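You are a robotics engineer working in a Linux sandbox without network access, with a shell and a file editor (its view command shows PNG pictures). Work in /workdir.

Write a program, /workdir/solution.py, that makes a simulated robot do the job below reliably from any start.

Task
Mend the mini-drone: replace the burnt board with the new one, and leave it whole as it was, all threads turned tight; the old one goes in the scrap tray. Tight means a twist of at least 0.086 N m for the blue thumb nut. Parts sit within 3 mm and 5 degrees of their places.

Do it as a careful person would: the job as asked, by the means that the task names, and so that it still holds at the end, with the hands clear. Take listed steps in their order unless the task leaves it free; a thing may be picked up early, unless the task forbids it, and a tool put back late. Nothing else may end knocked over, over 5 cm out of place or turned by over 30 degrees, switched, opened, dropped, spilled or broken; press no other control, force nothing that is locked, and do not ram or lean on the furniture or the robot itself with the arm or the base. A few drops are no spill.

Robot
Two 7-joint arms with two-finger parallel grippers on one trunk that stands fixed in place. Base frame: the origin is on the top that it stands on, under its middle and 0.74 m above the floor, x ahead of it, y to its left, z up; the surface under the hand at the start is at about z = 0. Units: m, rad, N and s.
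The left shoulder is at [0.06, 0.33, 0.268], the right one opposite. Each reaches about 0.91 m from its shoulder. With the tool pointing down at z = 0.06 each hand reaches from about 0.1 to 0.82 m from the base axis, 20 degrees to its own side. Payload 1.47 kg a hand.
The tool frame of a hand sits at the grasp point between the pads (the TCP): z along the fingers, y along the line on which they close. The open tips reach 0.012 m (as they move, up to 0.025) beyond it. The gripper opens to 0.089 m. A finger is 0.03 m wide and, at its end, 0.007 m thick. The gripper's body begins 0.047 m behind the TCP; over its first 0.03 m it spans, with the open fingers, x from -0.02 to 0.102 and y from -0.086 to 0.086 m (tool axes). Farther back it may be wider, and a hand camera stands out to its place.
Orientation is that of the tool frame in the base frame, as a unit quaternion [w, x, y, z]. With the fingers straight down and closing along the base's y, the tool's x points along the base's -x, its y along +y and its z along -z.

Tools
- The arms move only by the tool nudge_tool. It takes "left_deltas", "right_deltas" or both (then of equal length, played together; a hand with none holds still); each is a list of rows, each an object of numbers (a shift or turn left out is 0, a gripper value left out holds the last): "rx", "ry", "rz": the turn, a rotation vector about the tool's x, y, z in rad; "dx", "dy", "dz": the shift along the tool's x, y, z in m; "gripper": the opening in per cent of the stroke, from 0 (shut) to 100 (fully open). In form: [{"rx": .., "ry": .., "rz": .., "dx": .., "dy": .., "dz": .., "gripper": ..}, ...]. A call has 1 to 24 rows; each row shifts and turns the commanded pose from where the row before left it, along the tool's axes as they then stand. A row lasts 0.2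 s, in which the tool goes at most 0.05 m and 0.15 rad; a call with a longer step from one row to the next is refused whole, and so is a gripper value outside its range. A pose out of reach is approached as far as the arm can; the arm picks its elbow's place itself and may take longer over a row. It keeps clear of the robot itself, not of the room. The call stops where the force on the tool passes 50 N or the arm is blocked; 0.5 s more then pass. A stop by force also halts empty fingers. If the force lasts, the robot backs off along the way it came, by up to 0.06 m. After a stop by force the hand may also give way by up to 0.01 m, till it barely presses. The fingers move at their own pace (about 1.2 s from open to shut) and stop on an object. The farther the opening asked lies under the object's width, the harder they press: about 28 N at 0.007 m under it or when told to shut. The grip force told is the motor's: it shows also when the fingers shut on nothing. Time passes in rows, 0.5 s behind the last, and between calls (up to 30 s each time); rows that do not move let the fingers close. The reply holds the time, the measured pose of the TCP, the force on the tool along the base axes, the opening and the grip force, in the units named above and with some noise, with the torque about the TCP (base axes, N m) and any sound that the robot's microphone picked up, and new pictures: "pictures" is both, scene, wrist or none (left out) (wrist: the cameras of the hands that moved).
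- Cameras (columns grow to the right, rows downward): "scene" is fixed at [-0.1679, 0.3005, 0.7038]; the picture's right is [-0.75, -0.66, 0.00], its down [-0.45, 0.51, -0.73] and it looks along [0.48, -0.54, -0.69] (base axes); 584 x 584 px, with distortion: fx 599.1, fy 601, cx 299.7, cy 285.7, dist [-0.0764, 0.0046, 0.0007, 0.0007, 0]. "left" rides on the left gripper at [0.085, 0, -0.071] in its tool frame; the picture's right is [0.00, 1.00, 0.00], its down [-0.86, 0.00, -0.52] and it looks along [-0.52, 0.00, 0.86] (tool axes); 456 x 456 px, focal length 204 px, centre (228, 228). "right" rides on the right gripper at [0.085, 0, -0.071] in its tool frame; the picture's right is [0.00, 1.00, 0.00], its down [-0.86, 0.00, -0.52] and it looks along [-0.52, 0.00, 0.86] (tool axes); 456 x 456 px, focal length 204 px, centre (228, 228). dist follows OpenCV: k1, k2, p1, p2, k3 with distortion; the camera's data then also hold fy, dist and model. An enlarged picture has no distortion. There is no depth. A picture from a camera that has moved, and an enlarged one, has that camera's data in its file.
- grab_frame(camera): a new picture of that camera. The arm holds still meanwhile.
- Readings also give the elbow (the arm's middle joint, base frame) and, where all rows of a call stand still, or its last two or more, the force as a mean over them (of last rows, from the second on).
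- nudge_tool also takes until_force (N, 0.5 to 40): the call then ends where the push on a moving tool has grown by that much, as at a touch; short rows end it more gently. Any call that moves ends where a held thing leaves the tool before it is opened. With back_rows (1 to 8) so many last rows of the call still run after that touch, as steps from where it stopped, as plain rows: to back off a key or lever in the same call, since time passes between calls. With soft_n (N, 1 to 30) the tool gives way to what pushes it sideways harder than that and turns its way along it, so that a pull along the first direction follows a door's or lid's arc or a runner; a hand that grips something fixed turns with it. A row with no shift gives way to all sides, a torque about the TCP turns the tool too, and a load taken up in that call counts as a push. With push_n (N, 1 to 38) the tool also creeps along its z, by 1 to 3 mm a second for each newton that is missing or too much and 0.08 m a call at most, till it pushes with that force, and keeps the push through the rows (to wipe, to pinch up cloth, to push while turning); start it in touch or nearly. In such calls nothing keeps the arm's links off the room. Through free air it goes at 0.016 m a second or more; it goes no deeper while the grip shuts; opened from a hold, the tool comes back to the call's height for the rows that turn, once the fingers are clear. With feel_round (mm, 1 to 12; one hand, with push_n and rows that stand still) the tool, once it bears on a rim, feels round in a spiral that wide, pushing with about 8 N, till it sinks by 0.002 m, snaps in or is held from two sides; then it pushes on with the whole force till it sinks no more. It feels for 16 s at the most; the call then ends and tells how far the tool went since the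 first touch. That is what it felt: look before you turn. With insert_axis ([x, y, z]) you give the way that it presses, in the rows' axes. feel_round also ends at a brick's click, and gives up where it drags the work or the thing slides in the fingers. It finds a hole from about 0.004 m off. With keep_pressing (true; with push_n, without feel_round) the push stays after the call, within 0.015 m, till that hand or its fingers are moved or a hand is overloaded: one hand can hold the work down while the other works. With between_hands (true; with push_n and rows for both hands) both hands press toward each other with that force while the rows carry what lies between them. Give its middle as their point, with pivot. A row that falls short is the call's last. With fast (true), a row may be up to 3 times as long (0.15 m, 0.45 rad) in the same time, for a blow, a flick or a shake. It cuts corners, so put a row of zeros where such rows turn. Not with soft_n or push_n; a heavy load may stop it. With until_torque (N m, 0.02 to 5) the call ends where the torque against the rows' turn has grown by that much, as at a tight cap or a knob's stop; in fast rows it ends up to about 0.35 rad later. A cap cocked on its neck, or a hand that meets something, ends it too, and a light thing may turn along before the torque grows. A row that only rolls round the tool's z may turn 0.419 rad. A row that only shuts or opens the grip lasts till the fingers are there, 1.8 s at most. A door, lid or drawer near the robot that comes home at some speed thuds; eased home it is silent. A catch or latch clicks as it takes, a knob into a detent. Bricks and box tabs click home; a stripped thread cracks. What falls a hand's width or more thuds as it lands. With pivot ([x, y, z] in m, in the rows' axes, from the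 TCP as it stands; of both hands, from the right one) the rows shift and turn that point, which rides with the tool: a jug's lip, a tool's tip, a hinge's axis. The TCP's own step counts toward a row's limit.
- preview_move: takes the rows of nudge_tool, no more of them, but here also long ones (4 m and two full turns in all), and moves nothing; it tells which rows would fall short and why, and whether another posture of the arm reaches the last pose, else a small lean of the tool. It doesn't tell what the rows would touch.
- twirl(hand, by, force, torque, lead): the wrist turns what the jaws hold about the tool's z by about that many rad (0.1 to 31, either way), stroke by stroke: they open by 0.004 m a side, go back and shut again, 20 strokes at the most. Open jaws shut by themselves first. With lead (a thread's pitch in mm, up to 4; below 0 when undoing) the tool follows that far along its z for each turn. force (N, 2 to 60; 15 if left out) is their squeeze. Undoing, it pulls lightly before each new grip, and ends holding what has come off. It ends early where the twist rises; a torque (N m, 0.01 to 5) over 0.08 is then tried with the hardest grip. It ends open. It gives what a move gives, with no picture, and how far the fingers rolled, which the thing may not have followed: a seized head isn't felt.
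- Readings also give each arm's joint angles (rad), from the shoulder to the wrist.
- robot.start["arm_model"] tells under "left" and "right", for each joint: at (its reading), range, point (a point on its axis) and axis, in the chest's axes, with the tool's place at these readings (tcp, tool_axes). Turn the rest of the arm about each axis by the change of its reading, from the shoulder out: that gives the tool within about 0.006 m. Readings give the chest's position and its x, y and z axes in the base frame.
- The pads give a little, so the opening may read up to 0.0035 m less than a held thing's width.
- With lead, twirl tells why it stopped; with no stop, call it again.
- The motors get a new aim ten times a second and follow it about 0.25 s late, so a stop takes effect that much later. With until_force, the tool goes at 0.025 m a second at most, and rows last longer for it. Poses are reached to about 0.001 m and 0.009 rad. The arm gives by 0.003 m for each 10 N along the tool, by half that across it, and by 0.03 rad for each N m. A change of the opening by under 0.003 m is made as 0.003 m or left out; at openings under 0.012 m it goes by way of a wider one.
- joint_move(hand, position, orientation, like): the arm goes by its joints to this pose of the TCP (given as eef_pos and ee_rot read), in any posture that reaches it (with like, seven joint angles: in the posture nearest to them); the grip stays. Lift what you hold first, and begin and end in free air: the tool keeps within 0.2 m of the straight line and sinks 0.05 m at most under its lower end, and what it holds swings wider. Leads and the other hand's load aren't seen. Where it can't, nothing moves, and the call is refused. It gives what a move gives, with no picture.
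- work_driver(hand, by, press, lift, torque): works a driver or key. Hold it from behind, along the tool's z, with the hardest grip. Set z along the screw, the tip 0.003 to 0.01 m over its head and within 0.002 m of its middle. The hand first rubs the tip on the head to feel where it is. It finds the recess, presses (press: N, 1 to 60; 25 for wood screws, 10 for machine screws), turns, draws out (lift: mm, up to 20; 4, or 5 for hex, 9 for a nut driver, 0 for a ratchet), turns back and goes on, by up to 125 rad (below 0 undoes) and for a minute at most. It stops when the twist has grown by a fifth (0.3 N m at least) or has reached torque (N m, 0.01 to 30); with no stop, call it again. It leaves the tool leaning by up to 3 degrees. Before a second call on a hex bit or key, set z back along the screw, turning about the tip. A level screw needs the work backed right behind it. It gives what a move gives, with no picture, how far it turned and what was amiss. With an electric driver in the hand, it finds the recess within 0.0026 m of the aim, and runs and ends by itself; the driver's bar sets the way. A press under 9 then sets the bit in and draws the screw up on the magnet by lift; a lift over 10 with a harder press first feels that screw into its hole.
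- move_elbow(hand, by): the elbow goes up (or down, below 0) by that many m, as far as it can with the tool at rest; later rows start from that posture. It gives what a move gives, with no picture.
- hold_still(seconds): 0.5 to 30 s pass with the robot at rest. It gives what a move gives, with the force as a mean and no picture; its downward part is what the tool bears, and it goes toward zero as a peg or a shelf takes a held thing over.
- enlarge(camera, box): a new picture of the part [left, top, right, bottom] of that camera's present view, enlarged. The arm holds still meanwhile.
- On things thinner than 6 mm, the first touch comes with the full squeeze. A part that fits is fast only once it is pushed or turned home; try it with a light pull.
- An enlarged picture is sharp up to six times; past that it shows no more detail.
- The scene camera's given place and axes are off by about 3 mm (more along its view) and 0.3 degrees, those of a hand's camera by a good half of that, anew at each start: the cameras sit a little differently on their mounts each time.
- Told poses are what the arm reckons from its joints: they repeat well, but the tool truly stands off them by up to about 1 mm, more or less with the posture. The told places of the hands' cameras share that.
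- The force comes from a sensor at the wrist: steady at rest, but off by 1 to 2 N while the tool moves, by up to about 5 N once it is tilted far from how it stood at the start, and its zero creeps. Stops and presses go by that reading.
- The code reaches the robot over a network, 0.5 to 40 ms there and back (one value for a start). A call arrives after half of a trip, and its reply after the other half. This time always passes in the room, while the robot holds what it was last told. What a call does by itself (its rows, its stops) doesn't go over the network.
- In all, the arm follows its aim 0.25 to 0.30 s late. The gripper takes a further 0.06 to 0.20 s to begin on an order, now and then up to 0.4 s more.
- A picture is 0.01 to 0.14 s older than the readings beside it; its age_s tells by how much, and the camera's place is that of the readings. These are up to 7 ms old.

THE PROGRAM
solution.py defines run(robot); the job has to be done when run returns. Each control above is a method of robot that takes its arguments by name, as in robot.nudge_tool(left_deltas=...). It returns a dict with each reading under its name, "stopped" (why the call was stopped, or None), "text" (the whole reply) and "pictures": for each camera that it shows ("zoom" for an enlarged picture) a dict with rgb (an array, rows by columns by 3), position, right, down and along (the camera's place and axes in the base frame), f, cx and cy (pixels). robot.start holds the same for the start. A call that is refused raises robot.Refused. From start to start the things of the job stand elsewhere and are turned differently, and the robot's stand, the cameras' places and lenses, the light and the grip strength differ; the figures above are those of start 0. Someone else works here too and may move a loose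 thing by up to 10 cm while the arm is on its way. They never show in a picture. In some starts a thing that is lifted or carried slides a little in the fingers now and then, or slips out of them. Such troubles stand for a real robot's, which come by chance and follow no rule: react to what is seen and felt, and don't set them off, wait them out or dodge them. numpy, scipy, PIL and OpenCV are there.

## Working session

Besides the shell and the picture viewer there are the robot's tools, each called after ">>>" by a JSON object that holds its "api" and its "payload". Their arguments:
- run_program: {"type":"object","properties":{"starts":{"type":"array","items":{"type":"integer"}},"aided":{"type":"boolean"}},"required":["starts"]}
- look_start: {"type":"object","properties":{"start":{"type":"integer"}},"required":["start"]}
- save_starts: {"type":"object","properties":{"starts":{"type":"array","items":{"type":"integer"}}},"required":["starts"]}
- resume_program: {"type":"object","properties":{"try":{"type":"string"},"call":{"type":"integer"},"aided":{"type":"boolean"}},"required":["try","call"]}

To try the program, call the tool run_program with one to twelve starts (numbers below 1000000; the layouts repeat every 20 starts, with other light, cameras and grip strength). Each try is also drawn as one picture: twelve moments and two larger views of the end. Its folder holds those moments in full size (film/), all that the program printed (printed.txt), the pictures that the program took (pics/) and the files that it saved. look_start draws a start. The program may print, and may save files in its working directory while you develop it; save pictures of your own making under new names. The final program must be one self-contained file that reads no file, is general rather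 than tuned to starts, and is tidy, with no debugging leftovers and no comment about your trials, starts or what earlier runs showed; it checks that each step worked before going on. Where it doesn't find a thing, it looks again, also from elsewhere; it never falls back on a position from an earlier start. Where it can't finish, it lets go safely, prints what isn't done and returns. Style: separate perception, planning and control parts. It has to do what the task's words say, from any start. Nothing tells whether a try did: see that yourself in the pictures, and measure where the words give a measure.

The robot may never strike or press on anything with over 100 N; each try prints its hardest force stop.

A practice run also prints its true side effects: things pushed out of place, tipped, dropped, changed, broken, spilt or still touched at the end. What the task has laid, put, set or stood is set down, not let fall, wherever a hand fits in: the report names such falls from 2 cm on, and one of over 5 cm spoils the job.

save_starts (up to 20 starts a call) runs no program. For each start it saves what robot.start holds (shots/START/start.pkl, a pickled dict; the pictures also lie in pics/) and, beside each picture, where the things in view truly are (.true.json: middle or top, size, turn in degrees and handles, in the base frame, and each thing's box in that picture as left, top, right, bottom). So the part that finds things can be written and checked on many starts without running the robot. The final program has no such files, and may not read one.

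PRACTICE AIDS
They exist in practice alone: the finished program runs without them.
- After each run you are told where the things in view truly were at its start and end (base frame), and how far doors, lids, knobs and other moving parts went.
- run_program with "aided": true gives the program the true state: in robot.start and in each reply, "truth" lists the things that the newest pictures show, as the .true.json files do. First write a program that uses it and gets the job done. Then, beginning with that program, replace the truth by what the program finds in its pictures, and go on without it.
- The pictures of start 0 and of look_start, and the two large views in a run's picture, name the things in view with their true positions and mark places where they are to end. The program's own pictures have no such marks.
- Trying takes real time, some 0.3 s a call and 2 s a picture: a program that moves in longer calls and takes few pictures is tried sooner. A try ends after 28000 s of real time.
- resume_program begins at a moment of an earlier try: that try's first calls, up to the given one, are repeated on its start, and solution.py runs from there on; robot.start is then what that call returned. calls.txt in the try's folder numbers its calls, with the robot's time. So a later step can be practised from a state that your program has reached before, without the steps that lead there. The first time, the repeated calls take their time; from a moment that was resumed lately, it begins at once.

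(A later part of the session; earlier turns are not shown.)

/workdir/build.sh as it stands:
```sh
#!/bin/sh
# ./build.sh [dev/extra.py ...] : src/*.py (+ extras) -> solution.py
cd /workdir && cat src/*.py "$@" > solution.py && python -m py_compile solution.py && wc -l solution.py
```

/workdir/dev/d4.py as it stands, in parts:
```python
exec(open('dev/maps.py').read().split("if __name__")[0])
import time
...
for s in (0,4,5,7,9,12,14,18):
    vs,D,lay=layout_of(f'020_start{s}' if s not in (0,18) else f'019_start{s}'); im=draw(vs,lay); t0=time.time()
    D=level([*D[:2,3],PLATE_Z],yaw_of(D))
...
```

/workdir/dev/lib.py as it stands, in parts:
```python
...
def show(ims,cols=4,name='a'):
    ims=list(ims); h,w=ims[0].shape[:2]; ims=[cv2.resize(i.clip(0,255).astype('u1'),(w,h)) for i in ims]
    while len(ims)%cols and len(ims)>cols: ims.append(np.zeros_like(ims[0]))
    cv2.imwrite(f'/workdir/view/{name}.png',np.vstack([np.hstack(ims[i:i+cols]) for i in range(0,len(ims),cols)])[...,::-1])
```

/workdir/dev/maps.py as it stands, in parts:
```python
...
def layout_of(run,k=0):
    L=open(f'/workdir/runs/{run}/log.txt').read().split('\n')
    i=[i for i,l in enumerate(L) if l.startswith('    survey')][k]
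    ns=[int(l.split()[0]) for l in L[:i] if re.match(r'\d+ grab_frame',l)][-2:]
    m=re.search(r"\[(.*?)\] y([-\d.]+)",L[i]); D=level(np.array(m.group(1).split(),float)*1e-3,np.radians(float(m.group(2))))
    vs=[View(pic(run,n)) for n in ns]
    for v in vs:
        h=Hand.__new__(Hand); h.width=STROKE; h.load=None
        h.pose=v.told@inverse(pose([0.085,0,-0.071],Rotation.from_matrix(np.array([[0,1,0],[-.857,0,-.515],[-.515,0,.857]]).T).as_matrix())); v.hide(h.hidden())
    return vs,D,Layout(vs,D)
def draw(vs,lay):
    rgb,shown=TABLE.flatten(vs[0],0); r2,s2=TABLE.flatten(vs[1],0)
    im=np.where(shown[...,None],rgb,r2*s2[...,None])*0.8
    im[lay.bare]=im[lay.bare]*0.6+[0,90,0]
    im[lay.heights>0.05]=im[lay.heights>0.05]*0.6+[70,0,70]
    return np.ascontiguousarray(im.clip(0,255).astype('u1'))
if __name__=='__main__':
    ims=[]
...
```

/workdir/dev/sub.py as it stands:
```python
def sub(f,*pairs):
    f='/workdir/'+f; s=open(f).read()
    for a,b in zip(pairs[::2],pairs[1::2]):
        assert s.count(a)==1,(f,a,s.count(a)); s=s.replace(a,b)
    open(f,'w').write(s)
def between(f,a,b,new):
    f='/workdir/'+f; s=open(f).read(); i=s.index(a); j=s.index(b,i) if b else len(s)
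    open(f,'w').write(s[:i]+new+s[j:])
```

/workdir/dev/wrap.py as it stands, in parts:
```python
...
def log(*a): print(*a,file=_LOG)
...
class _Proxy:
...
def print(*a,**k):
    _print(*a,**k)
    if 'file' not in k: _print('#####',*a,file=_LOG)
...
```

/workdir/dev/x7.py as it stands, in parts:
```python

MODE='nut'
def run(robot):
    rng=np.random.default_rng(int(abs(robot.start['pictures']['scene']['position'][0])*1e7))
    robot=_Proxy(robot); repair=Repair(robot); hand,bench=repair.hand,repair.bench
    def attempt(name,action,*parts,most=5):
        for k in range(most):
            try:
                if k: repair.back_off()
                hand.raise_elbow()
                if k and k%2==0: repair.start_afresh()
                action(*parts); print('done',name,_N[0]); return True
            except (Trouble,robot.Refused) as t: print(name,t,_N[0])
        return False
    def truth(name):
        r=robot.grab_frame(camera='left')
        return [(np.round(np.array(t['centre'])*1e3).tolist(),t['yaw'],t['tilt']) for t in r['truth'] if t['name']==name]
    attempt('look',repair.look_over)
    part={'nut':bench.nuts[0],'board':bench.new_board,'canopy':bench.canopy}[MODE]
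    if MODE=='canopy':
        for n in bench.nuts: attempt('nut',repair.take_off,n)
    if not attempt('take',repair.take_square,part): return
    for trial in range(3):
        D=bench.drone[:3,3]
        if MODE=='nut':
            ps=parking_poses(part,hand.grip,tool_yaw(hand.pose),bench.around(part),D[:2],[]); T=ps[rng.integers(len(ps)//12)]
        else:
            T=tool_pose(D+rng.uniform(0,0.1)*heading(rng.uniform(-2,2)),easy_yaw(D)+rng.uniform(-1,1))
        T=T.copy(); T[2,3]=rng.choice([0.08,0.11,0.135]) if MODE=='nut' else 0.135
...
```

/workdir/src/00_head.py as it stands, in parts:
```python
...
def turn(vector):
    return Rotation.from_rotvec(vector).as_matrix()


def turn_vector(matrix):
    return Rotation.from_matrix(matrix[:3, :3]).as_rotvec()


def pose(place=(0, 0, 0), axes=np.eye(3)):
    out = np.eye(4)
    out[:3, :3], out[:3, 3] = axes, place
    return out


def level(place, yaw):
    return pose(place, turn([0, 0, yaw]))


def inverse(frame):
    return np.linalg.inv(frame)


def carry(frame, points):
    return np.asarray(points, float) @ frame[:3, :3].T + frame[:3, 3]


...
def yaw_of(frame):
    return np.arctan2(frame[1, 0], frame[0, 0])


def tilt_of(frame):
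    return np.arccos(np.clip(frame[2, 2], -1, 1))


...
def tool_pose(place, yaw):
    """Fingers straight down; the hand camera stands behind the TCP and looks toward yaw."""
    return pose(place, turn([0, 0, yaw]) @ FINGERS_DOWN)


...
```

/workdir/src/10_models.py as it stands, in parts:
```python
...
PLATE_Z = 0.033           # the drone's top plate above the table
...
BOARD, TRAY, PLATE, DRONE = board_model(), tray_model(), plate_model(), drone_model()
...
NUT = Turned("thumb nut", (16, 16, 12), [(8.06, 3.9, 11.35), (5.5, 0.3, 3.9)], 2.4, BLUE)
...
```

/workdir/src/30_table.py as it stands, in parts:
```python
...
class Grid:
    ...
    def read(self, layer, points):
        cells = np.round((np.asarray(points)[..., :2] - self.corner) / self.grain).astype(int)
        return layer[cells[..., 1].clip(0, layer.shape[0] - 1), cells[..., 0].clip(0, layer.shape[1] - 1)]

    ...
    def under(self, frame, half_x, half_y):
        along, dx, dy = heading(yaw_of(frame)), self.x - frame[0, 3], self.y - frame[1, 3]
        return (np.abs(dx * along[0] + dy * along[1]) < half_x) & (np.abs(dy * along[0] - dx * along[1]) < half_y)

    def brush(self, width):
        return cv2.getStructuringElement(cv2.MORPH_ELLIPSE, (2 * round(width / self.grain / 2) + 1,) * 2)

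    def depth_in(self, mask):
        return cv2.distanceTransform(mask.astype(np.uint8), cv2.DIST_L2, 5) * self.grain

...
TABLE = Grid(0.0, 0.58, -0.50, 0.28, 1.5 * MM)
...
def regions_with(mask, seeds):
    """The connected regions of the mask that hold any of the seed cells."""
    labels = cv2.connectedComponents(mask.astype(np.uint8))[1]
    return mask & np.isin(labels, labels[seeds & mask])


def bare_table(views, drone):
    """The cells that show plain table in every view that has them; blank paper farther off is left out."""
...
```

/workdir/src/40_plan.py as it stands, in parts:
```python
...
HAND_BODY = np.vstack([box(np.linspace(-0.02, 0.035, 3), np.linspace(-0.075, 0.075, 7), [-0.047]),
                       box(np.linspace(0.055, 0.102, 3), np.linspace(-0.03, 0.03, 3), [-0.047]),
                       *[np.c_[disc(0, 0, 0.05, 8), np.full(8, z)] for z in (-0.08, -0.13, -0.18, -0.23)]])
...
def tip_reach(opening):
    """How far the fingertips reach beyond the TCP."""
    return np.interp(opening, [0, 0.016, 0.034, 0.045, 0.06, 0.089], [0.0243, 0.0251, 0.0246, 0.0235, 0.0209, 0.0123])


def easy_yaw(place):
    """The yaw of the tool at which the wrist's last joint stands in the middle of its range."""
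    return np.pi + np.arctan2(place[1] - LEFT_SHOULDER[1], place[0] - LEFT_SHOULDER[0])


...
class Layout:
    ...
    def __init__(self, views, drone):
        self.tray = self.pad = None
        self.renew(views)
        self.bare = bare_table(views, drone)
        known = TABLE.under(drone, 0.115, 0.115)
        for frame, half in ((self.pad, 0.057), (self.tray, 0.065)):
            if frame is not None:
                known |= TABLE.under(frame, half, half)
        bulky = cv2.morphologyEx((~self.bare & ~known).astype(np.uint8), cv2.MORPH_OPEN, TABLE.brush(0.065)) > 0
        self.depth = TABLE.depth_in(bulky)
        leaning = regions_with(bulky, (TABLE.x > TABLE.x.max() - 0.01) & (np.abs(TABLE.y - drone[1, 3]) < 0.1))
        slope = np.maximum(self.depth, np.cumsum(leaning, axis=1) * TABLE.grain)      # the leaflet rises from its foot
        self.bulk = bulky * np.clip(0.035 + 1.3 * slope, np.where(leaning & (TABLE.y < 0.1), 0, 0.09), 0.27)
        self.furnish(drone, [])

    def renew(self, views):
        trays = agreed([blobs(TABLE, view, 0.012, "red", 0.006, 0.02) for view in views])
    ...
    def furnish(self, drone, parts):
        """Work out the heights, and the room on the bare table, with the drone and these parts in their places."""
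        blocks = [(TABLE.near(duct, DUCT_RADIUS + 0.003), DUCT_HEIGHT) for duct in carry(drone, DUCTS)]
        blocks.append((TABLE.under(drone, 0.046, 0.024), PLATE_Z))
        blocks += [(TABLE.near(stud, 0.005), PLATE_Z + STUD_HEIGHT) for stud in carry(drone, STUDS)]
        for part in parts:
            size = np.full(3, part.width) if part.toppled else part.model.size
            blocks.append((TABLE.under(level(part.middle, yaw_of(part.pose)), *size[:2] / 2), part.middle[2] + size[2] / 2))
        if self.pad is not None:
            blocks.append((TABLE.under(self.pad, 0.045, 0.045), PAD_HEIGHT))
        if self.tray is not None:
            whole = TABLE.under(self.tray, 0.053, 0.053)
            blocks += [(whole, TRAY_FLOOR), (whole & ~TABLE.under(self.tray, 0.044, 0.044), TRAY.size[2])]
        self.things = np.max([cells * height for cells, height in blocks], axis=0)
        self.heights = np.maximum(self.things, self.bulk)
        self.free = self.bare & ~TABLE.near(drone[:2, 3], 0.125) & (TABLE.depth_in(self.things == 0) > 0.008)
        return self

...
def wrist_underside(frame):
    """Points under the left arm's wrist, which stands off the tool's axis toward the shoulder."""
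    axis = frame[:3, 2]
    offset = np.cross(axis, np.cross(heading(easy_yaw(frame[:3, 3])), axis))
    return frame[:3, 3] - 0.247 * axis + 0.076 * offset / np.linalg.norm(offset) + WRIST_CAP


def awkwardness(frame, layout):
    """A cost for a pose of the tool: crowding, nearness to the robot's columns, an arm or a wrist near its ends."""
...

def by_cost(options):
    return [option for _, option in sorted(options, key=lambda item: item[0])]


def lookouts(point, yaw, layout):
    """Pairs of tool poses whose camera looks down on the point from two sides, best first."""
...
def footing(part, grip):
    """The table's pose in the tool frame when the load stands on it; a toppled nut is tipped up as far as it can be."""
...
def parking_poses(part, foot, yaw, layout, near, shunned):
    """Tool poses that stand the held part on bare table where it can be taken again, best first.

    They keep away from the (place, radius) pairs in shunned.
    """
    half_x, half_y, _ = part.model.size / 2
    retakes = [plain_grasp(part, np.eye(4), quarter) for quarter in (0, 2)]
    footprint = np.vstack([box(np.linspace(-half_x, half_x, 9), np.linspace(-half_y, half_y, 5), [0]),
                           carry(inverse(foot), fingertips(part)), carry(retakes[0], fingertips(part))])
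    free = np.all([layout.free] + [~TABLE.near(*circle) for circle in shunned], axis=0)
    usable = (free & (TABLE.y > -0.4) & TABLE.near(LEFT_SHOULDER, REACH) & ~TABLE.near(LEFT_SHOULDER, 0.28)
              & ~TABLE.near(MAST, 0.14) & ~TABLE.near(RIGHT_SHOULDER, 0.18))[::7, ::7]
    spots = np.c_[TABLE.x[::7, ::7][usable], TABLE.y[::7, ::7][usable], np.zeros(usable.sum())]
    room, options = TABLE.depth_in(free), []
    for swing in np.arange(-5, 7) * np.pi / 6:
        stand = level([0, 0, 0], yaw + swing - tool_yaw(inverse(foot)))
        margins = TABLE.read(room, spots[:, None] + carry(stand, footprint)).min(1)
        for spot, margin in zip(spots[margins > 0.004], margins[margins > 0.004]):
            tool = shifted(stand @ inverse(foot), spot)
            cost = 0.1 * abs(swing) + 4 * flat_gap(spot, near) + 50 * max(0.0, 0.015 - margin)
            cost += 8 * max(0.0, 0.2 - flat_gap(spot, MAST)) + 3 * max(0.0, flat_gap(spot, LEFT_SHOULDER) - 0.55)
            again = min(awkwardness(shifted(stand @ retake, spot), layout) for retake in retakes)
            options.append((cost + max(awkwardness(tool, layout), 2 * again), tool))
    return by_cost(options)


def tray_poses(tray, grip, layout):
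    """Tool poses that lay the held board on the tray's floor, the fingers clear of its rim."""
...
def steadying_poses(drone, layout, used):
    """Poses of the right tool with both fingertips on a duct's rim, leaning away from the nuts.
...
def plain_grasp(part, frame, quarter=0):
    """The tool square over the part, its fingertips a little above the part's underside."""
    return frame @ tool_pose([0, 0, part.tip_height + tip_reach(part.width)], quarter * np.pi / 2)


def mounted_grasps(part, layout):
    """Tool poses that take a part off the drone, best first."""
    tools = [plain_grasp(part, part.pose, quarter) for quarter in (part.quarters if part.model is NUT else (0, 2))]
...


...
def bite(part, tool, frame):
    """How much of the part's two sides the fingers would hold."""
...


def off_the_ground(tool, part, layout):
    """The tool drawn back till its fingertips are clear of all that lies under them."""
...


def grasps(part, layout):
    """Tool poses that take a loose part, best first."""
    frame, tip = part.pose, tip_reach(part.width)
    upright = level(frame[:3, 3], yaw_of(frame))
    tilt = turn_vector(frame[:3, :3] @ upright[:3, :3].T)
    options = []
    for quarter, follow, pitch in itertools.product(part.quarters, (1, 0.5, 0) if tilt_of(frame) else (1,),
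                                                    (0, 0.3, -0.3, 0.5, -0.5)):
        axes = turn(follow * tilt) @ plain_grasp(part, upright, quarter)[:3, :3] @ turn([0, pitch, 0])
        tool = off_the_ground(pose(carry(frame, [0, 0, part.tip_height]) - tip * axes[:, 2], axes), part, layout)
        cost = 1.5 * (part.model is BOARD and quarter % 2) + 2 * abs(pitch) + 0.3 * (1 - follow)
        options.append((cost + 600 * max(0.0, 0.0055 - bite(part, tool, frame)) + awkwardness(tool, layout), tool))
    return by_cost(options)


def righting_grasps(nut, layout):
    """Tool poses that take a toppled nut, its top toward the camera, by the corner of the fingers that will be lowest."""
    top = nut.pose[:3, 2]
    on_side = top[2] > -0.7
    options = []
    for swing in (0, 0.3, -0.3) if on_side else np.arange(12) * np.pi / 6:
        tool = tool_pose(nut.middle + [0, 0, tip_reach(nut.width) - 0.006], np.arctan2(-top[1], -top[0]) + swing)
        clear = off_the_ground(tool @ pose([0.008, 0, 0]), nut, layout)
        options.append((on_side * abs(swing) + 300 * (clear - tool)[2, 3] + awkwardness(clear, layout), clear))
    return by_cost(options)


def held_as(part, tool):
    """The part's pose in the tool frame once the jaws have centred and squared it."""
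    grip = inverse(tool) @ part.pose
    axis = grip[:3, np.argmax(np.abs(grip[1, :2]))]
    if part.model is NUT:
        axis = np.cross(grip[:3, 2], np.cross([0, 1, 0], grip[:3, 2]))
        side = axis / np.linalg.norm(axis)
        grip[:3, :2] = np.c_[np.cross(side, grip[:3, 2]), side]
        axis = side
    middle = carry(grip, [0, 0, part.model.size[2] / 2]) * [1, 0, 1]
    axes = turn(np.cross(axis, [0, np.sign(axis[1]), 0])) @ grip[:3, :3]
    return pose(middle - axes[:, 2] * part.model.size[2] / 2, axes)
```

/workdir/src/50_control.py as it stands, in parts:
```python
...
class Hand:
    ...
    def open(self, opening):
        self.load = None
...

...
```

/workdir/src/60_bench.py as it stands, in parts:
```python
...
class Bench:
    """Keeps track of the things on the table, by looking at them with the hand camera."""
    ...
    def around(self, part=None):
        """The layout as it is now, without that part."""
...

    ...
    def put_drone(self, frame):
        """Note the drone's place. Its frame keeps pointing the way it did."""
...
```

```bash
cd /workdir && cat > dev/ed.py <<'EOF'
from sub import *
between('src/40_plan.py','        self.bare = bare_table(views, drone)\n','        self.furnish(drone, [])','''        self.bare = bare_table(views, drone)
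        known = TABLE.under(drone, 0.115, 0.115)
        for frame, half in ((self.pad, 0.057), (self.tray, 0.065)):
            if frame is not None:
                known |= TABLE.under(frame, half, half)
        bulky = cv2.morphologyEx((~self.bare & ~known).astype(np.uint8), cv2.MORPH_OPEN, TABLE.brush(0.065)) > 0
        far_edge = (TABLE.x > TABLE.x.max() - 0.01) & (np.abs(TABLE.y - drone[1, 3]) < 0.1)
        leaflet = np.cumsum(regions_with(bulky, far_edge) & (TABLE.x > drone[0, 3]), axis=1) > 0
        self.bare &= ~leaflet
        self.depth = TABLE.depth_in(bulky | leaflet)
        slope = np.maximum(self.depth, np.cumsum(leaflet, axis=1) * TABLE.grain)      # the leaflet rises from its foot
        self.bulk = (bulky | leaflet) * np.clip(0.035 + 1.3 * slope, np.where(leaflet & (TABLE.y < 0.1), 0, 0.09), 0.27)
''')
sub('src/40_plan.py',
'cost + max(awkwardness(tool, layout), 2 * again)','cost + 3 * max(awkwardness(tool, layout), again)')
between('src/40_plan.py','def grasps(part, layout):','def held_as(','''def grasps(part, layout):
    """Tool poses that take a loose part, best first. A nut may be taken by one corner of the fingers."""
    frame, tip = part.pose, tip_reach(part.width)
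    upright = level(frame[:3, 3], yaw_of(frame))
    tilt = turn_vector(frame[:3, :3] @ upright[:3, :3].T)
    stances = [(0, pitch) for pitch in (0, 0.3, -0.3, 0.5, -0.5)] + [(0.01, 0), (-0.01, 0)] * (part.model is NUT)
    options = []
    for quarter, follow, (along, pitch) in itertools.product(part.quarters, (1, 0.5, 0) if tilt_of(frame) else (1,), stances):
        axes = turn(follow * tilt) @ plain_grasp(part, upright, quarter)[:3, :3] @ turn([0, pitch, 0])
        tool = off_the_ground(pose(carry(frame, [0, 0, part.tip_height]) + axes @ [along, 0, -tip], axes), part, layout)
        cost = 1.5 * (part.model is BOARD and quarter % 2) + 2 * abs(pitch) + 70 * abs(along) + 0.3 * (1 - follow)
        options.append((cost + 600 * max(0.0, 0.0055 - bite(part, tool, frame)) + awkwardness(tool, layout), tool))
    return by_cost(options)


def righting_grasps(nut, layout):
    """Tool poses that take a toppled nut by the corner of the fingers that will be lowest, best first.

    It comes up in one go if its top faces the camera; any other hold only moves it on.
    """
    top = nut.pose[:3, 2]
    on_side = top[2] > -0.7
    options = []
    for swing, along in itertools.product((0, 0.3, -0.3, np.pi) if on_side else np.arange(24) * np.pi / 12, (0.007, 0.011)):
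        tool = tool_pose(nut.middle + [0, 0, tip_reach(nut.width) - 0.006], np.arctan2(-top[1], -top[0]) + swing)
        clear = off_the_ground(tool @ pose([along, 0, 0]), nut, layout)
        options.append((on_side * abs(swing) + 50 * along + 600 * (clear - tool)[2, 3] + awkwardness(clear, layout), clear))
    return by_cost(options)


''')
sub('src/40_plan.py',
'''def by_cost(options):
    return [option for _, option in sorted(options, key=lambda item: item[0])]
''','''def by_cost(options):
    """The options of these (cost, option) pairs, cheapest first, without those that would surely hit something."""
    return [option for cost, option in sorted(options, key=lambda item: item[0]) if cost < 12]
''')
EOF
cd dev && python ed.py; cd ..; cat > dev/d7.py <<'EOF'
exec(open('dev/maps.py').read().split("if __name__")[0])
_b=by_cost; last=[0]
def by_cost(o):
    last[0]=(round(float(min(c for c,_ in o)),2),sum(c<12 for c,_ in o),len(o)) if o else None; return _b(o)
ims=[]
for s in range(20):
    run=[r for r in (f'021_start{s}',f'020_start{s}') if os.path.exists('runs/'+r)][0]
    vs,D,lay=layout_of(run); D=level([*D[:2,3],PLATE_Z],yaw_of(D))
    B=Bench(type('H',(),{})()); B.layout=lay; B.put_drone(D)
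    t=[l for l in open(f'runs/{run}/log.txt') if 'truth new board' in l][0]; m=re.match(r' +truth new board (\[.*?\]) (\S+) (\S+)',t); c=np.array(eval(m.group(1)))
    nb=B.new_board; nb.pose=level(c-[0,0,.005],np.radians(float(m.group(2))-90)); out=[]
    lookouts(c,easy_yaw(c),lay); out.append(last[0]); grasps(nb,B.around(nb)); out.append(last[0])
    steadying_poses(D,B.around(),[]); out.append(last[0])
    g=inverse(plain_grasp(B.canopy,np.eye(4))); parking_poses(B.canopy,g,easy_yaw(D[:3,3]),B.around(B.canopy),D[:2,3],[]); out.append(last[0])
    g=pose([-.014,0,.019],turn([0,np.pi/2,0])); f=footing(B.nuts[0],g); T=parking_poses(B.nuts[0],f,easy_yaw(D[:3,3]),B.around(),D[:2,3],[])[0]; out.append(last[0])
    tray_poses(lay.tray,inverse(plain_grasp(nb,np.eye(4))),B.around()); out.append(last[0])
    mounted_grasps(B.canopy,B.around(B.canopy)); out.append(last[0])
    print(s,*[f'{a}/{int(b)}' for a,b,_ in out])
    im=draw(vs,lay)
    for p in np.vstack([carry(T,HAND_BODY),wrist_underside(T)]): cv2.circle(im,tuple(((p[:2]-TABLE.corner)/TABLE.grain).astype(int).tolist()),2,(255,0,0),-1)
    im=cv2.resize(im[::-1],None,fx=.55,fy=.55,interpolation=cv2.INTER_AREA); cv2.putText(im,str(s),(5,25),0,.8,(255,255,0),2); ims.append(im)
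show(ims,7)
EOF
python dev/d7.py
```

```text
0 0.0/24 0.09/20 0.33/72 0.79/1687 1.16/1156 0.08/108 0.08/2
1 0.0/24 0.66/20 0.42/70 0.76/1680 0.97/1240 0.45/108 0.07/2
2 0.03/24 0.18/20 0.73/57 0.79/1554 1.01/1221 0.23/108 0.06/2
3 0.0/24 0.56/19 0.35/72 0.8/2356 1.1/902 0.18/108 0.06/2
4 1.91/23 1.87/20 0.71/69 0.78/1813 1.11/792 1.28/108 0.07/2
5 0.0/24 0.1/20 0.42/72 0.76/2344 1.05/1887 0.34/108 0.06/2
6 0.0/24 0.08/18 0.35/72 0.79/1265 1.03/991 0.17/108 0.06/2
7 0.0/24 0.06/20 0.34/72 0.97/694 1.58/1010 0.02/108 0.05/2
8 0.68/24 0.2/60 0.32/72 0.77/1845 0.89/1611 0.16/108 0.06/2
9 0.0/24 0.0/19 0.32/71 0.81/573 1.3/809 0.4/108 0.07/2
10 1.51/24 0.68/48 0.32/72 0.77/2194 1.11/1357 0.13/108 0.07/2
11 0.1/24 0.7/60 0.34/72 0.78/1425 0.92/1188 0.13/108 0.05/2
12 0.0/24 0.06/60 0.59/72 0.78/2081 1.15/1222 0.08/108 0.05/2
13 0.0/24 0.04/60 0.44/70 1.06/102 2.74/271 0.12/108 0.08/2
14 0.0/24 0.75/60 0.32/72 1.16/560 1.52/851 0.17/108 0.06/2
15 0.0/24 0.01/20 0.35/72 0.94/2119 1.04/1703 0.45/108 0.06/2
16 0.0/24 0.12/20 0.32/72 0.81/952 1.12/806 0.19/108 0.07/2
17 0.0/24 0.03/20 0.36/72 0.76/2798 0.85/1778 0.02/108 0.07/2
18 1.13/24 0.44/60 0.32/72 0.8/720 1.05/801 0.06/108 0.05/2
19 0.0/24 0.06/20 0.32/72 0.8/1599 1.03/1228 0.17/108 0.05/2
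```

View /workdir/view/a.png

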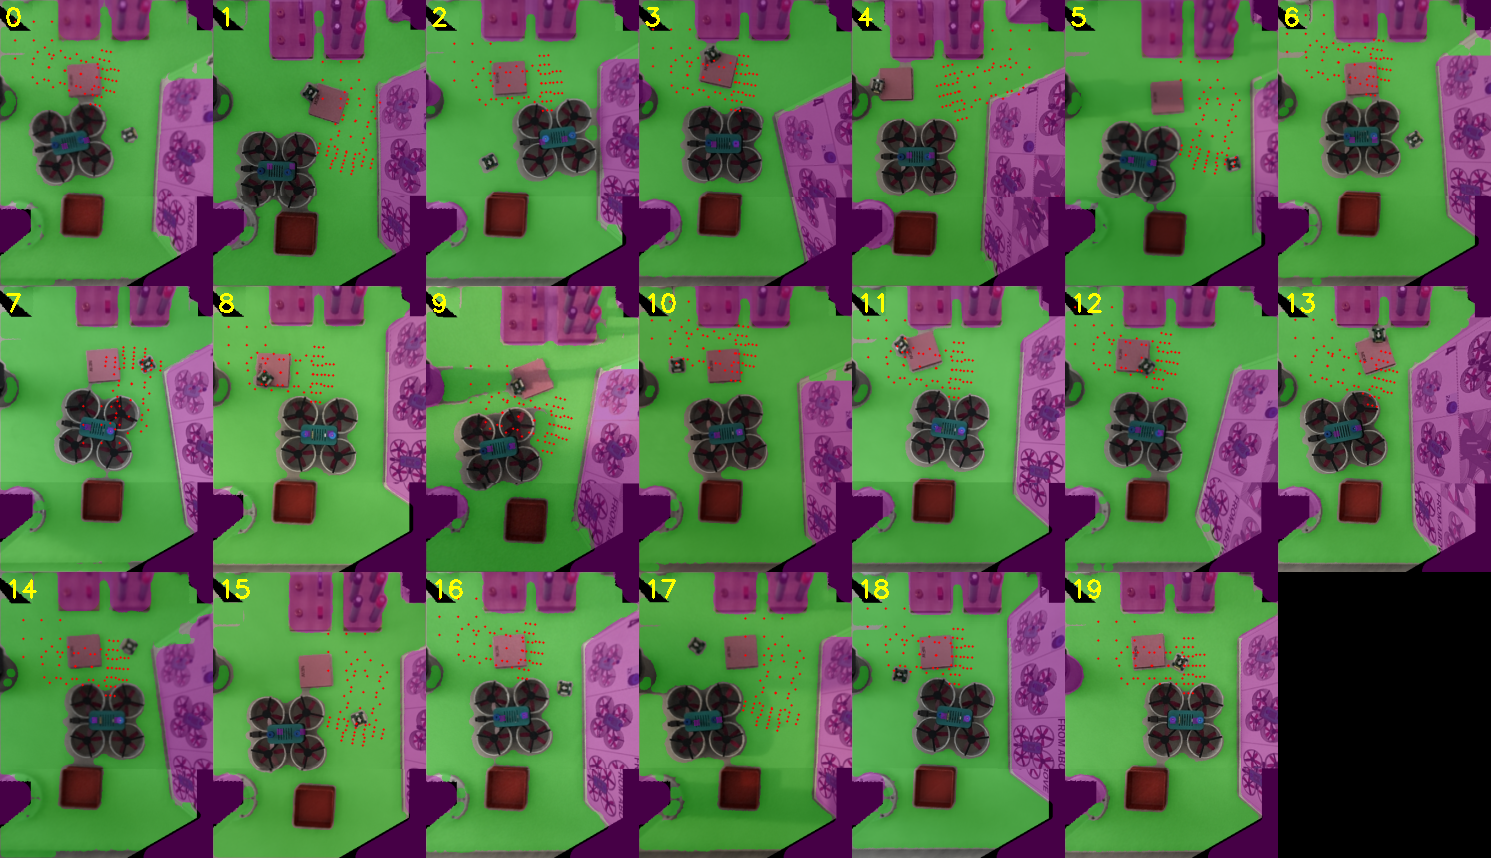

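```bash
cd /workdir && sed -i 's/if cost < 12\]/if cost < 8]/' src/40_plan.py && cat > dev/d8.py <<'EOF'
exec(open('dev/maps.py').read().split("if __name__")[0])
ims=[]
for s in (13,14,9,7):
    run=[r for r in (f'021_start{s}',f'020_start{s}') if os.path.exists('runs/'+r)][0]
    vs,D,lay=layout_of(run); D=level([*D[:2,3],PLATE_Z],yaw_of(D))
    B=Bench(type('H',(),{})()); B.layout=lay; B.put_drone(D); im=draw(vs,lay); L=B.around(B.canopy)
    im[L.free]=im[L.free]*0.6+[80,80,0]
    g=inverse(plain_grasp(B.canopy,np.eye(4)))
    for T in parking_poses(B.canopy,g,easy_yaw(D[:3,3]),L,D[:2,3],[]): cv2.circle(im,tuple(((T[:2,3]-TABLE.corner)/TABLE.grain).astype(int).tolist()),1,(255,0,0),-1)
    ims.append(im[::-1].copy())
show(ims,4)
EOF
python dev/d8.py
```

```text
(no output)
```

View /workdir/view/a.png

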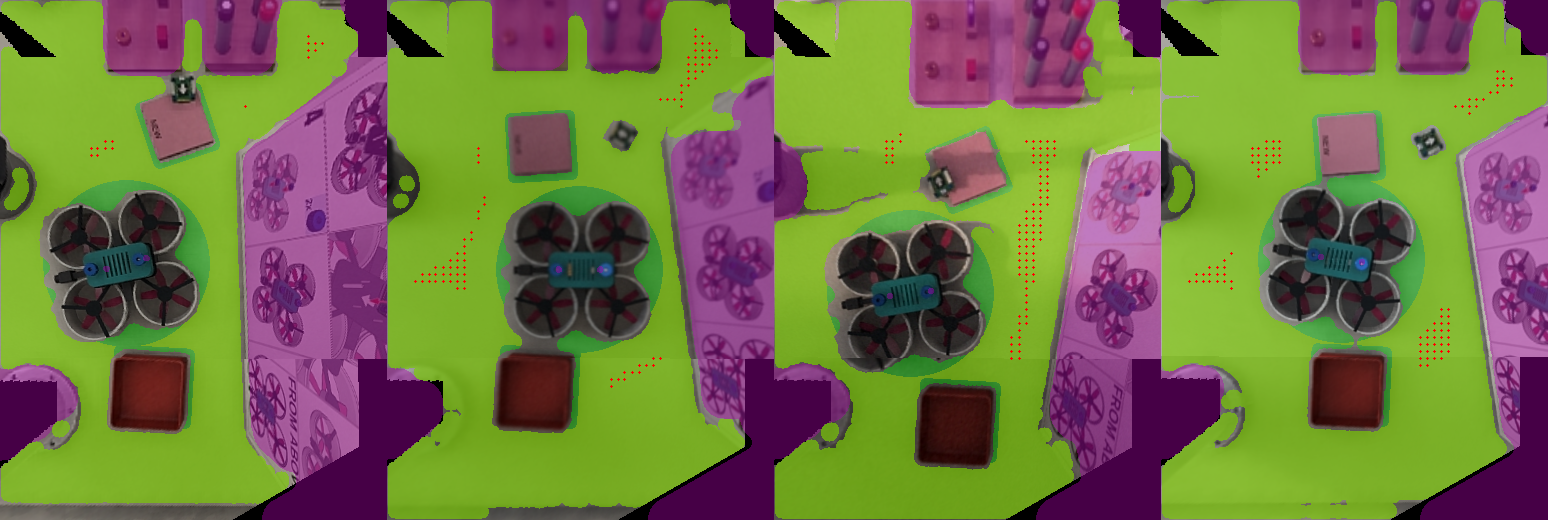

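```bash
cd /workdir && sed -i 's/~TABLE.near(LEFT_SHOULDER, 0.28)/~TABLE.near(LEFT_SHOULDER, 0.24)/; s/~TABLE.near(drone\[:2, 3\], 0.125)/~TABLE.near(drone[:2, 3], 0.11)/' src/40_plan.py && python dev/d7.py | awk '{print $1,$5,$6}' | tr '\n' ';' && python - <<'EOF'
s=open('/workdir/dev/x7.py').read()
s=s.replace("MODE='nut'\n","").replace("    robot=_Proxy(robot);","    MODE=rng.choice(['board','board','canopy']); print(MODE)\n    robot=_Proxy(robot);").replace("most=5","most=3")
s=s.replace("    if MODE=='canopy':\n        for n in bench.nuts: attempt('nut',repair.take_off,n)","    for n in bench.nuts+[bench.canopy]*(MODE=='board'): attempt('off',repair.take_off,n)\n    if MODE=='board': attempt('scrap',repair.scrap,bench.old_board)")
open('/workdir/dev/x8.py','w').write(s)
EOF
./build.sh dev/wrap.py dev/x8.py
```

```text
0 0.79/1801 1.16/1335;1 0.71/2035 0.91/1472;2 0.74/1860 1.01/1372;3 0.78/2391 1.1/962;4 0.74/1897 1.04/873;5 0.74/2827 1.05/2200;6 0.79/1350 1.03/1109;7 0.97/1069 1.54/1408;8 0.74/2083 0.84/1872;9 0.72/804 1.3/933;10 0.77/2255 1.11/1485;11 0.76/1562 0.92/1377;12 0.76/2157 1.05/1331;13 0.89/353 1.94/505;14 1.0/713 1.42/1048;15 0.94/2459 1.04/2000;16 0.81/1005 1.12/952;17 0.7/3021 0.77/1949;18 0.76/916 1.05/985;19 0.72/1839 1.02/1356;1931 solution.py
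```

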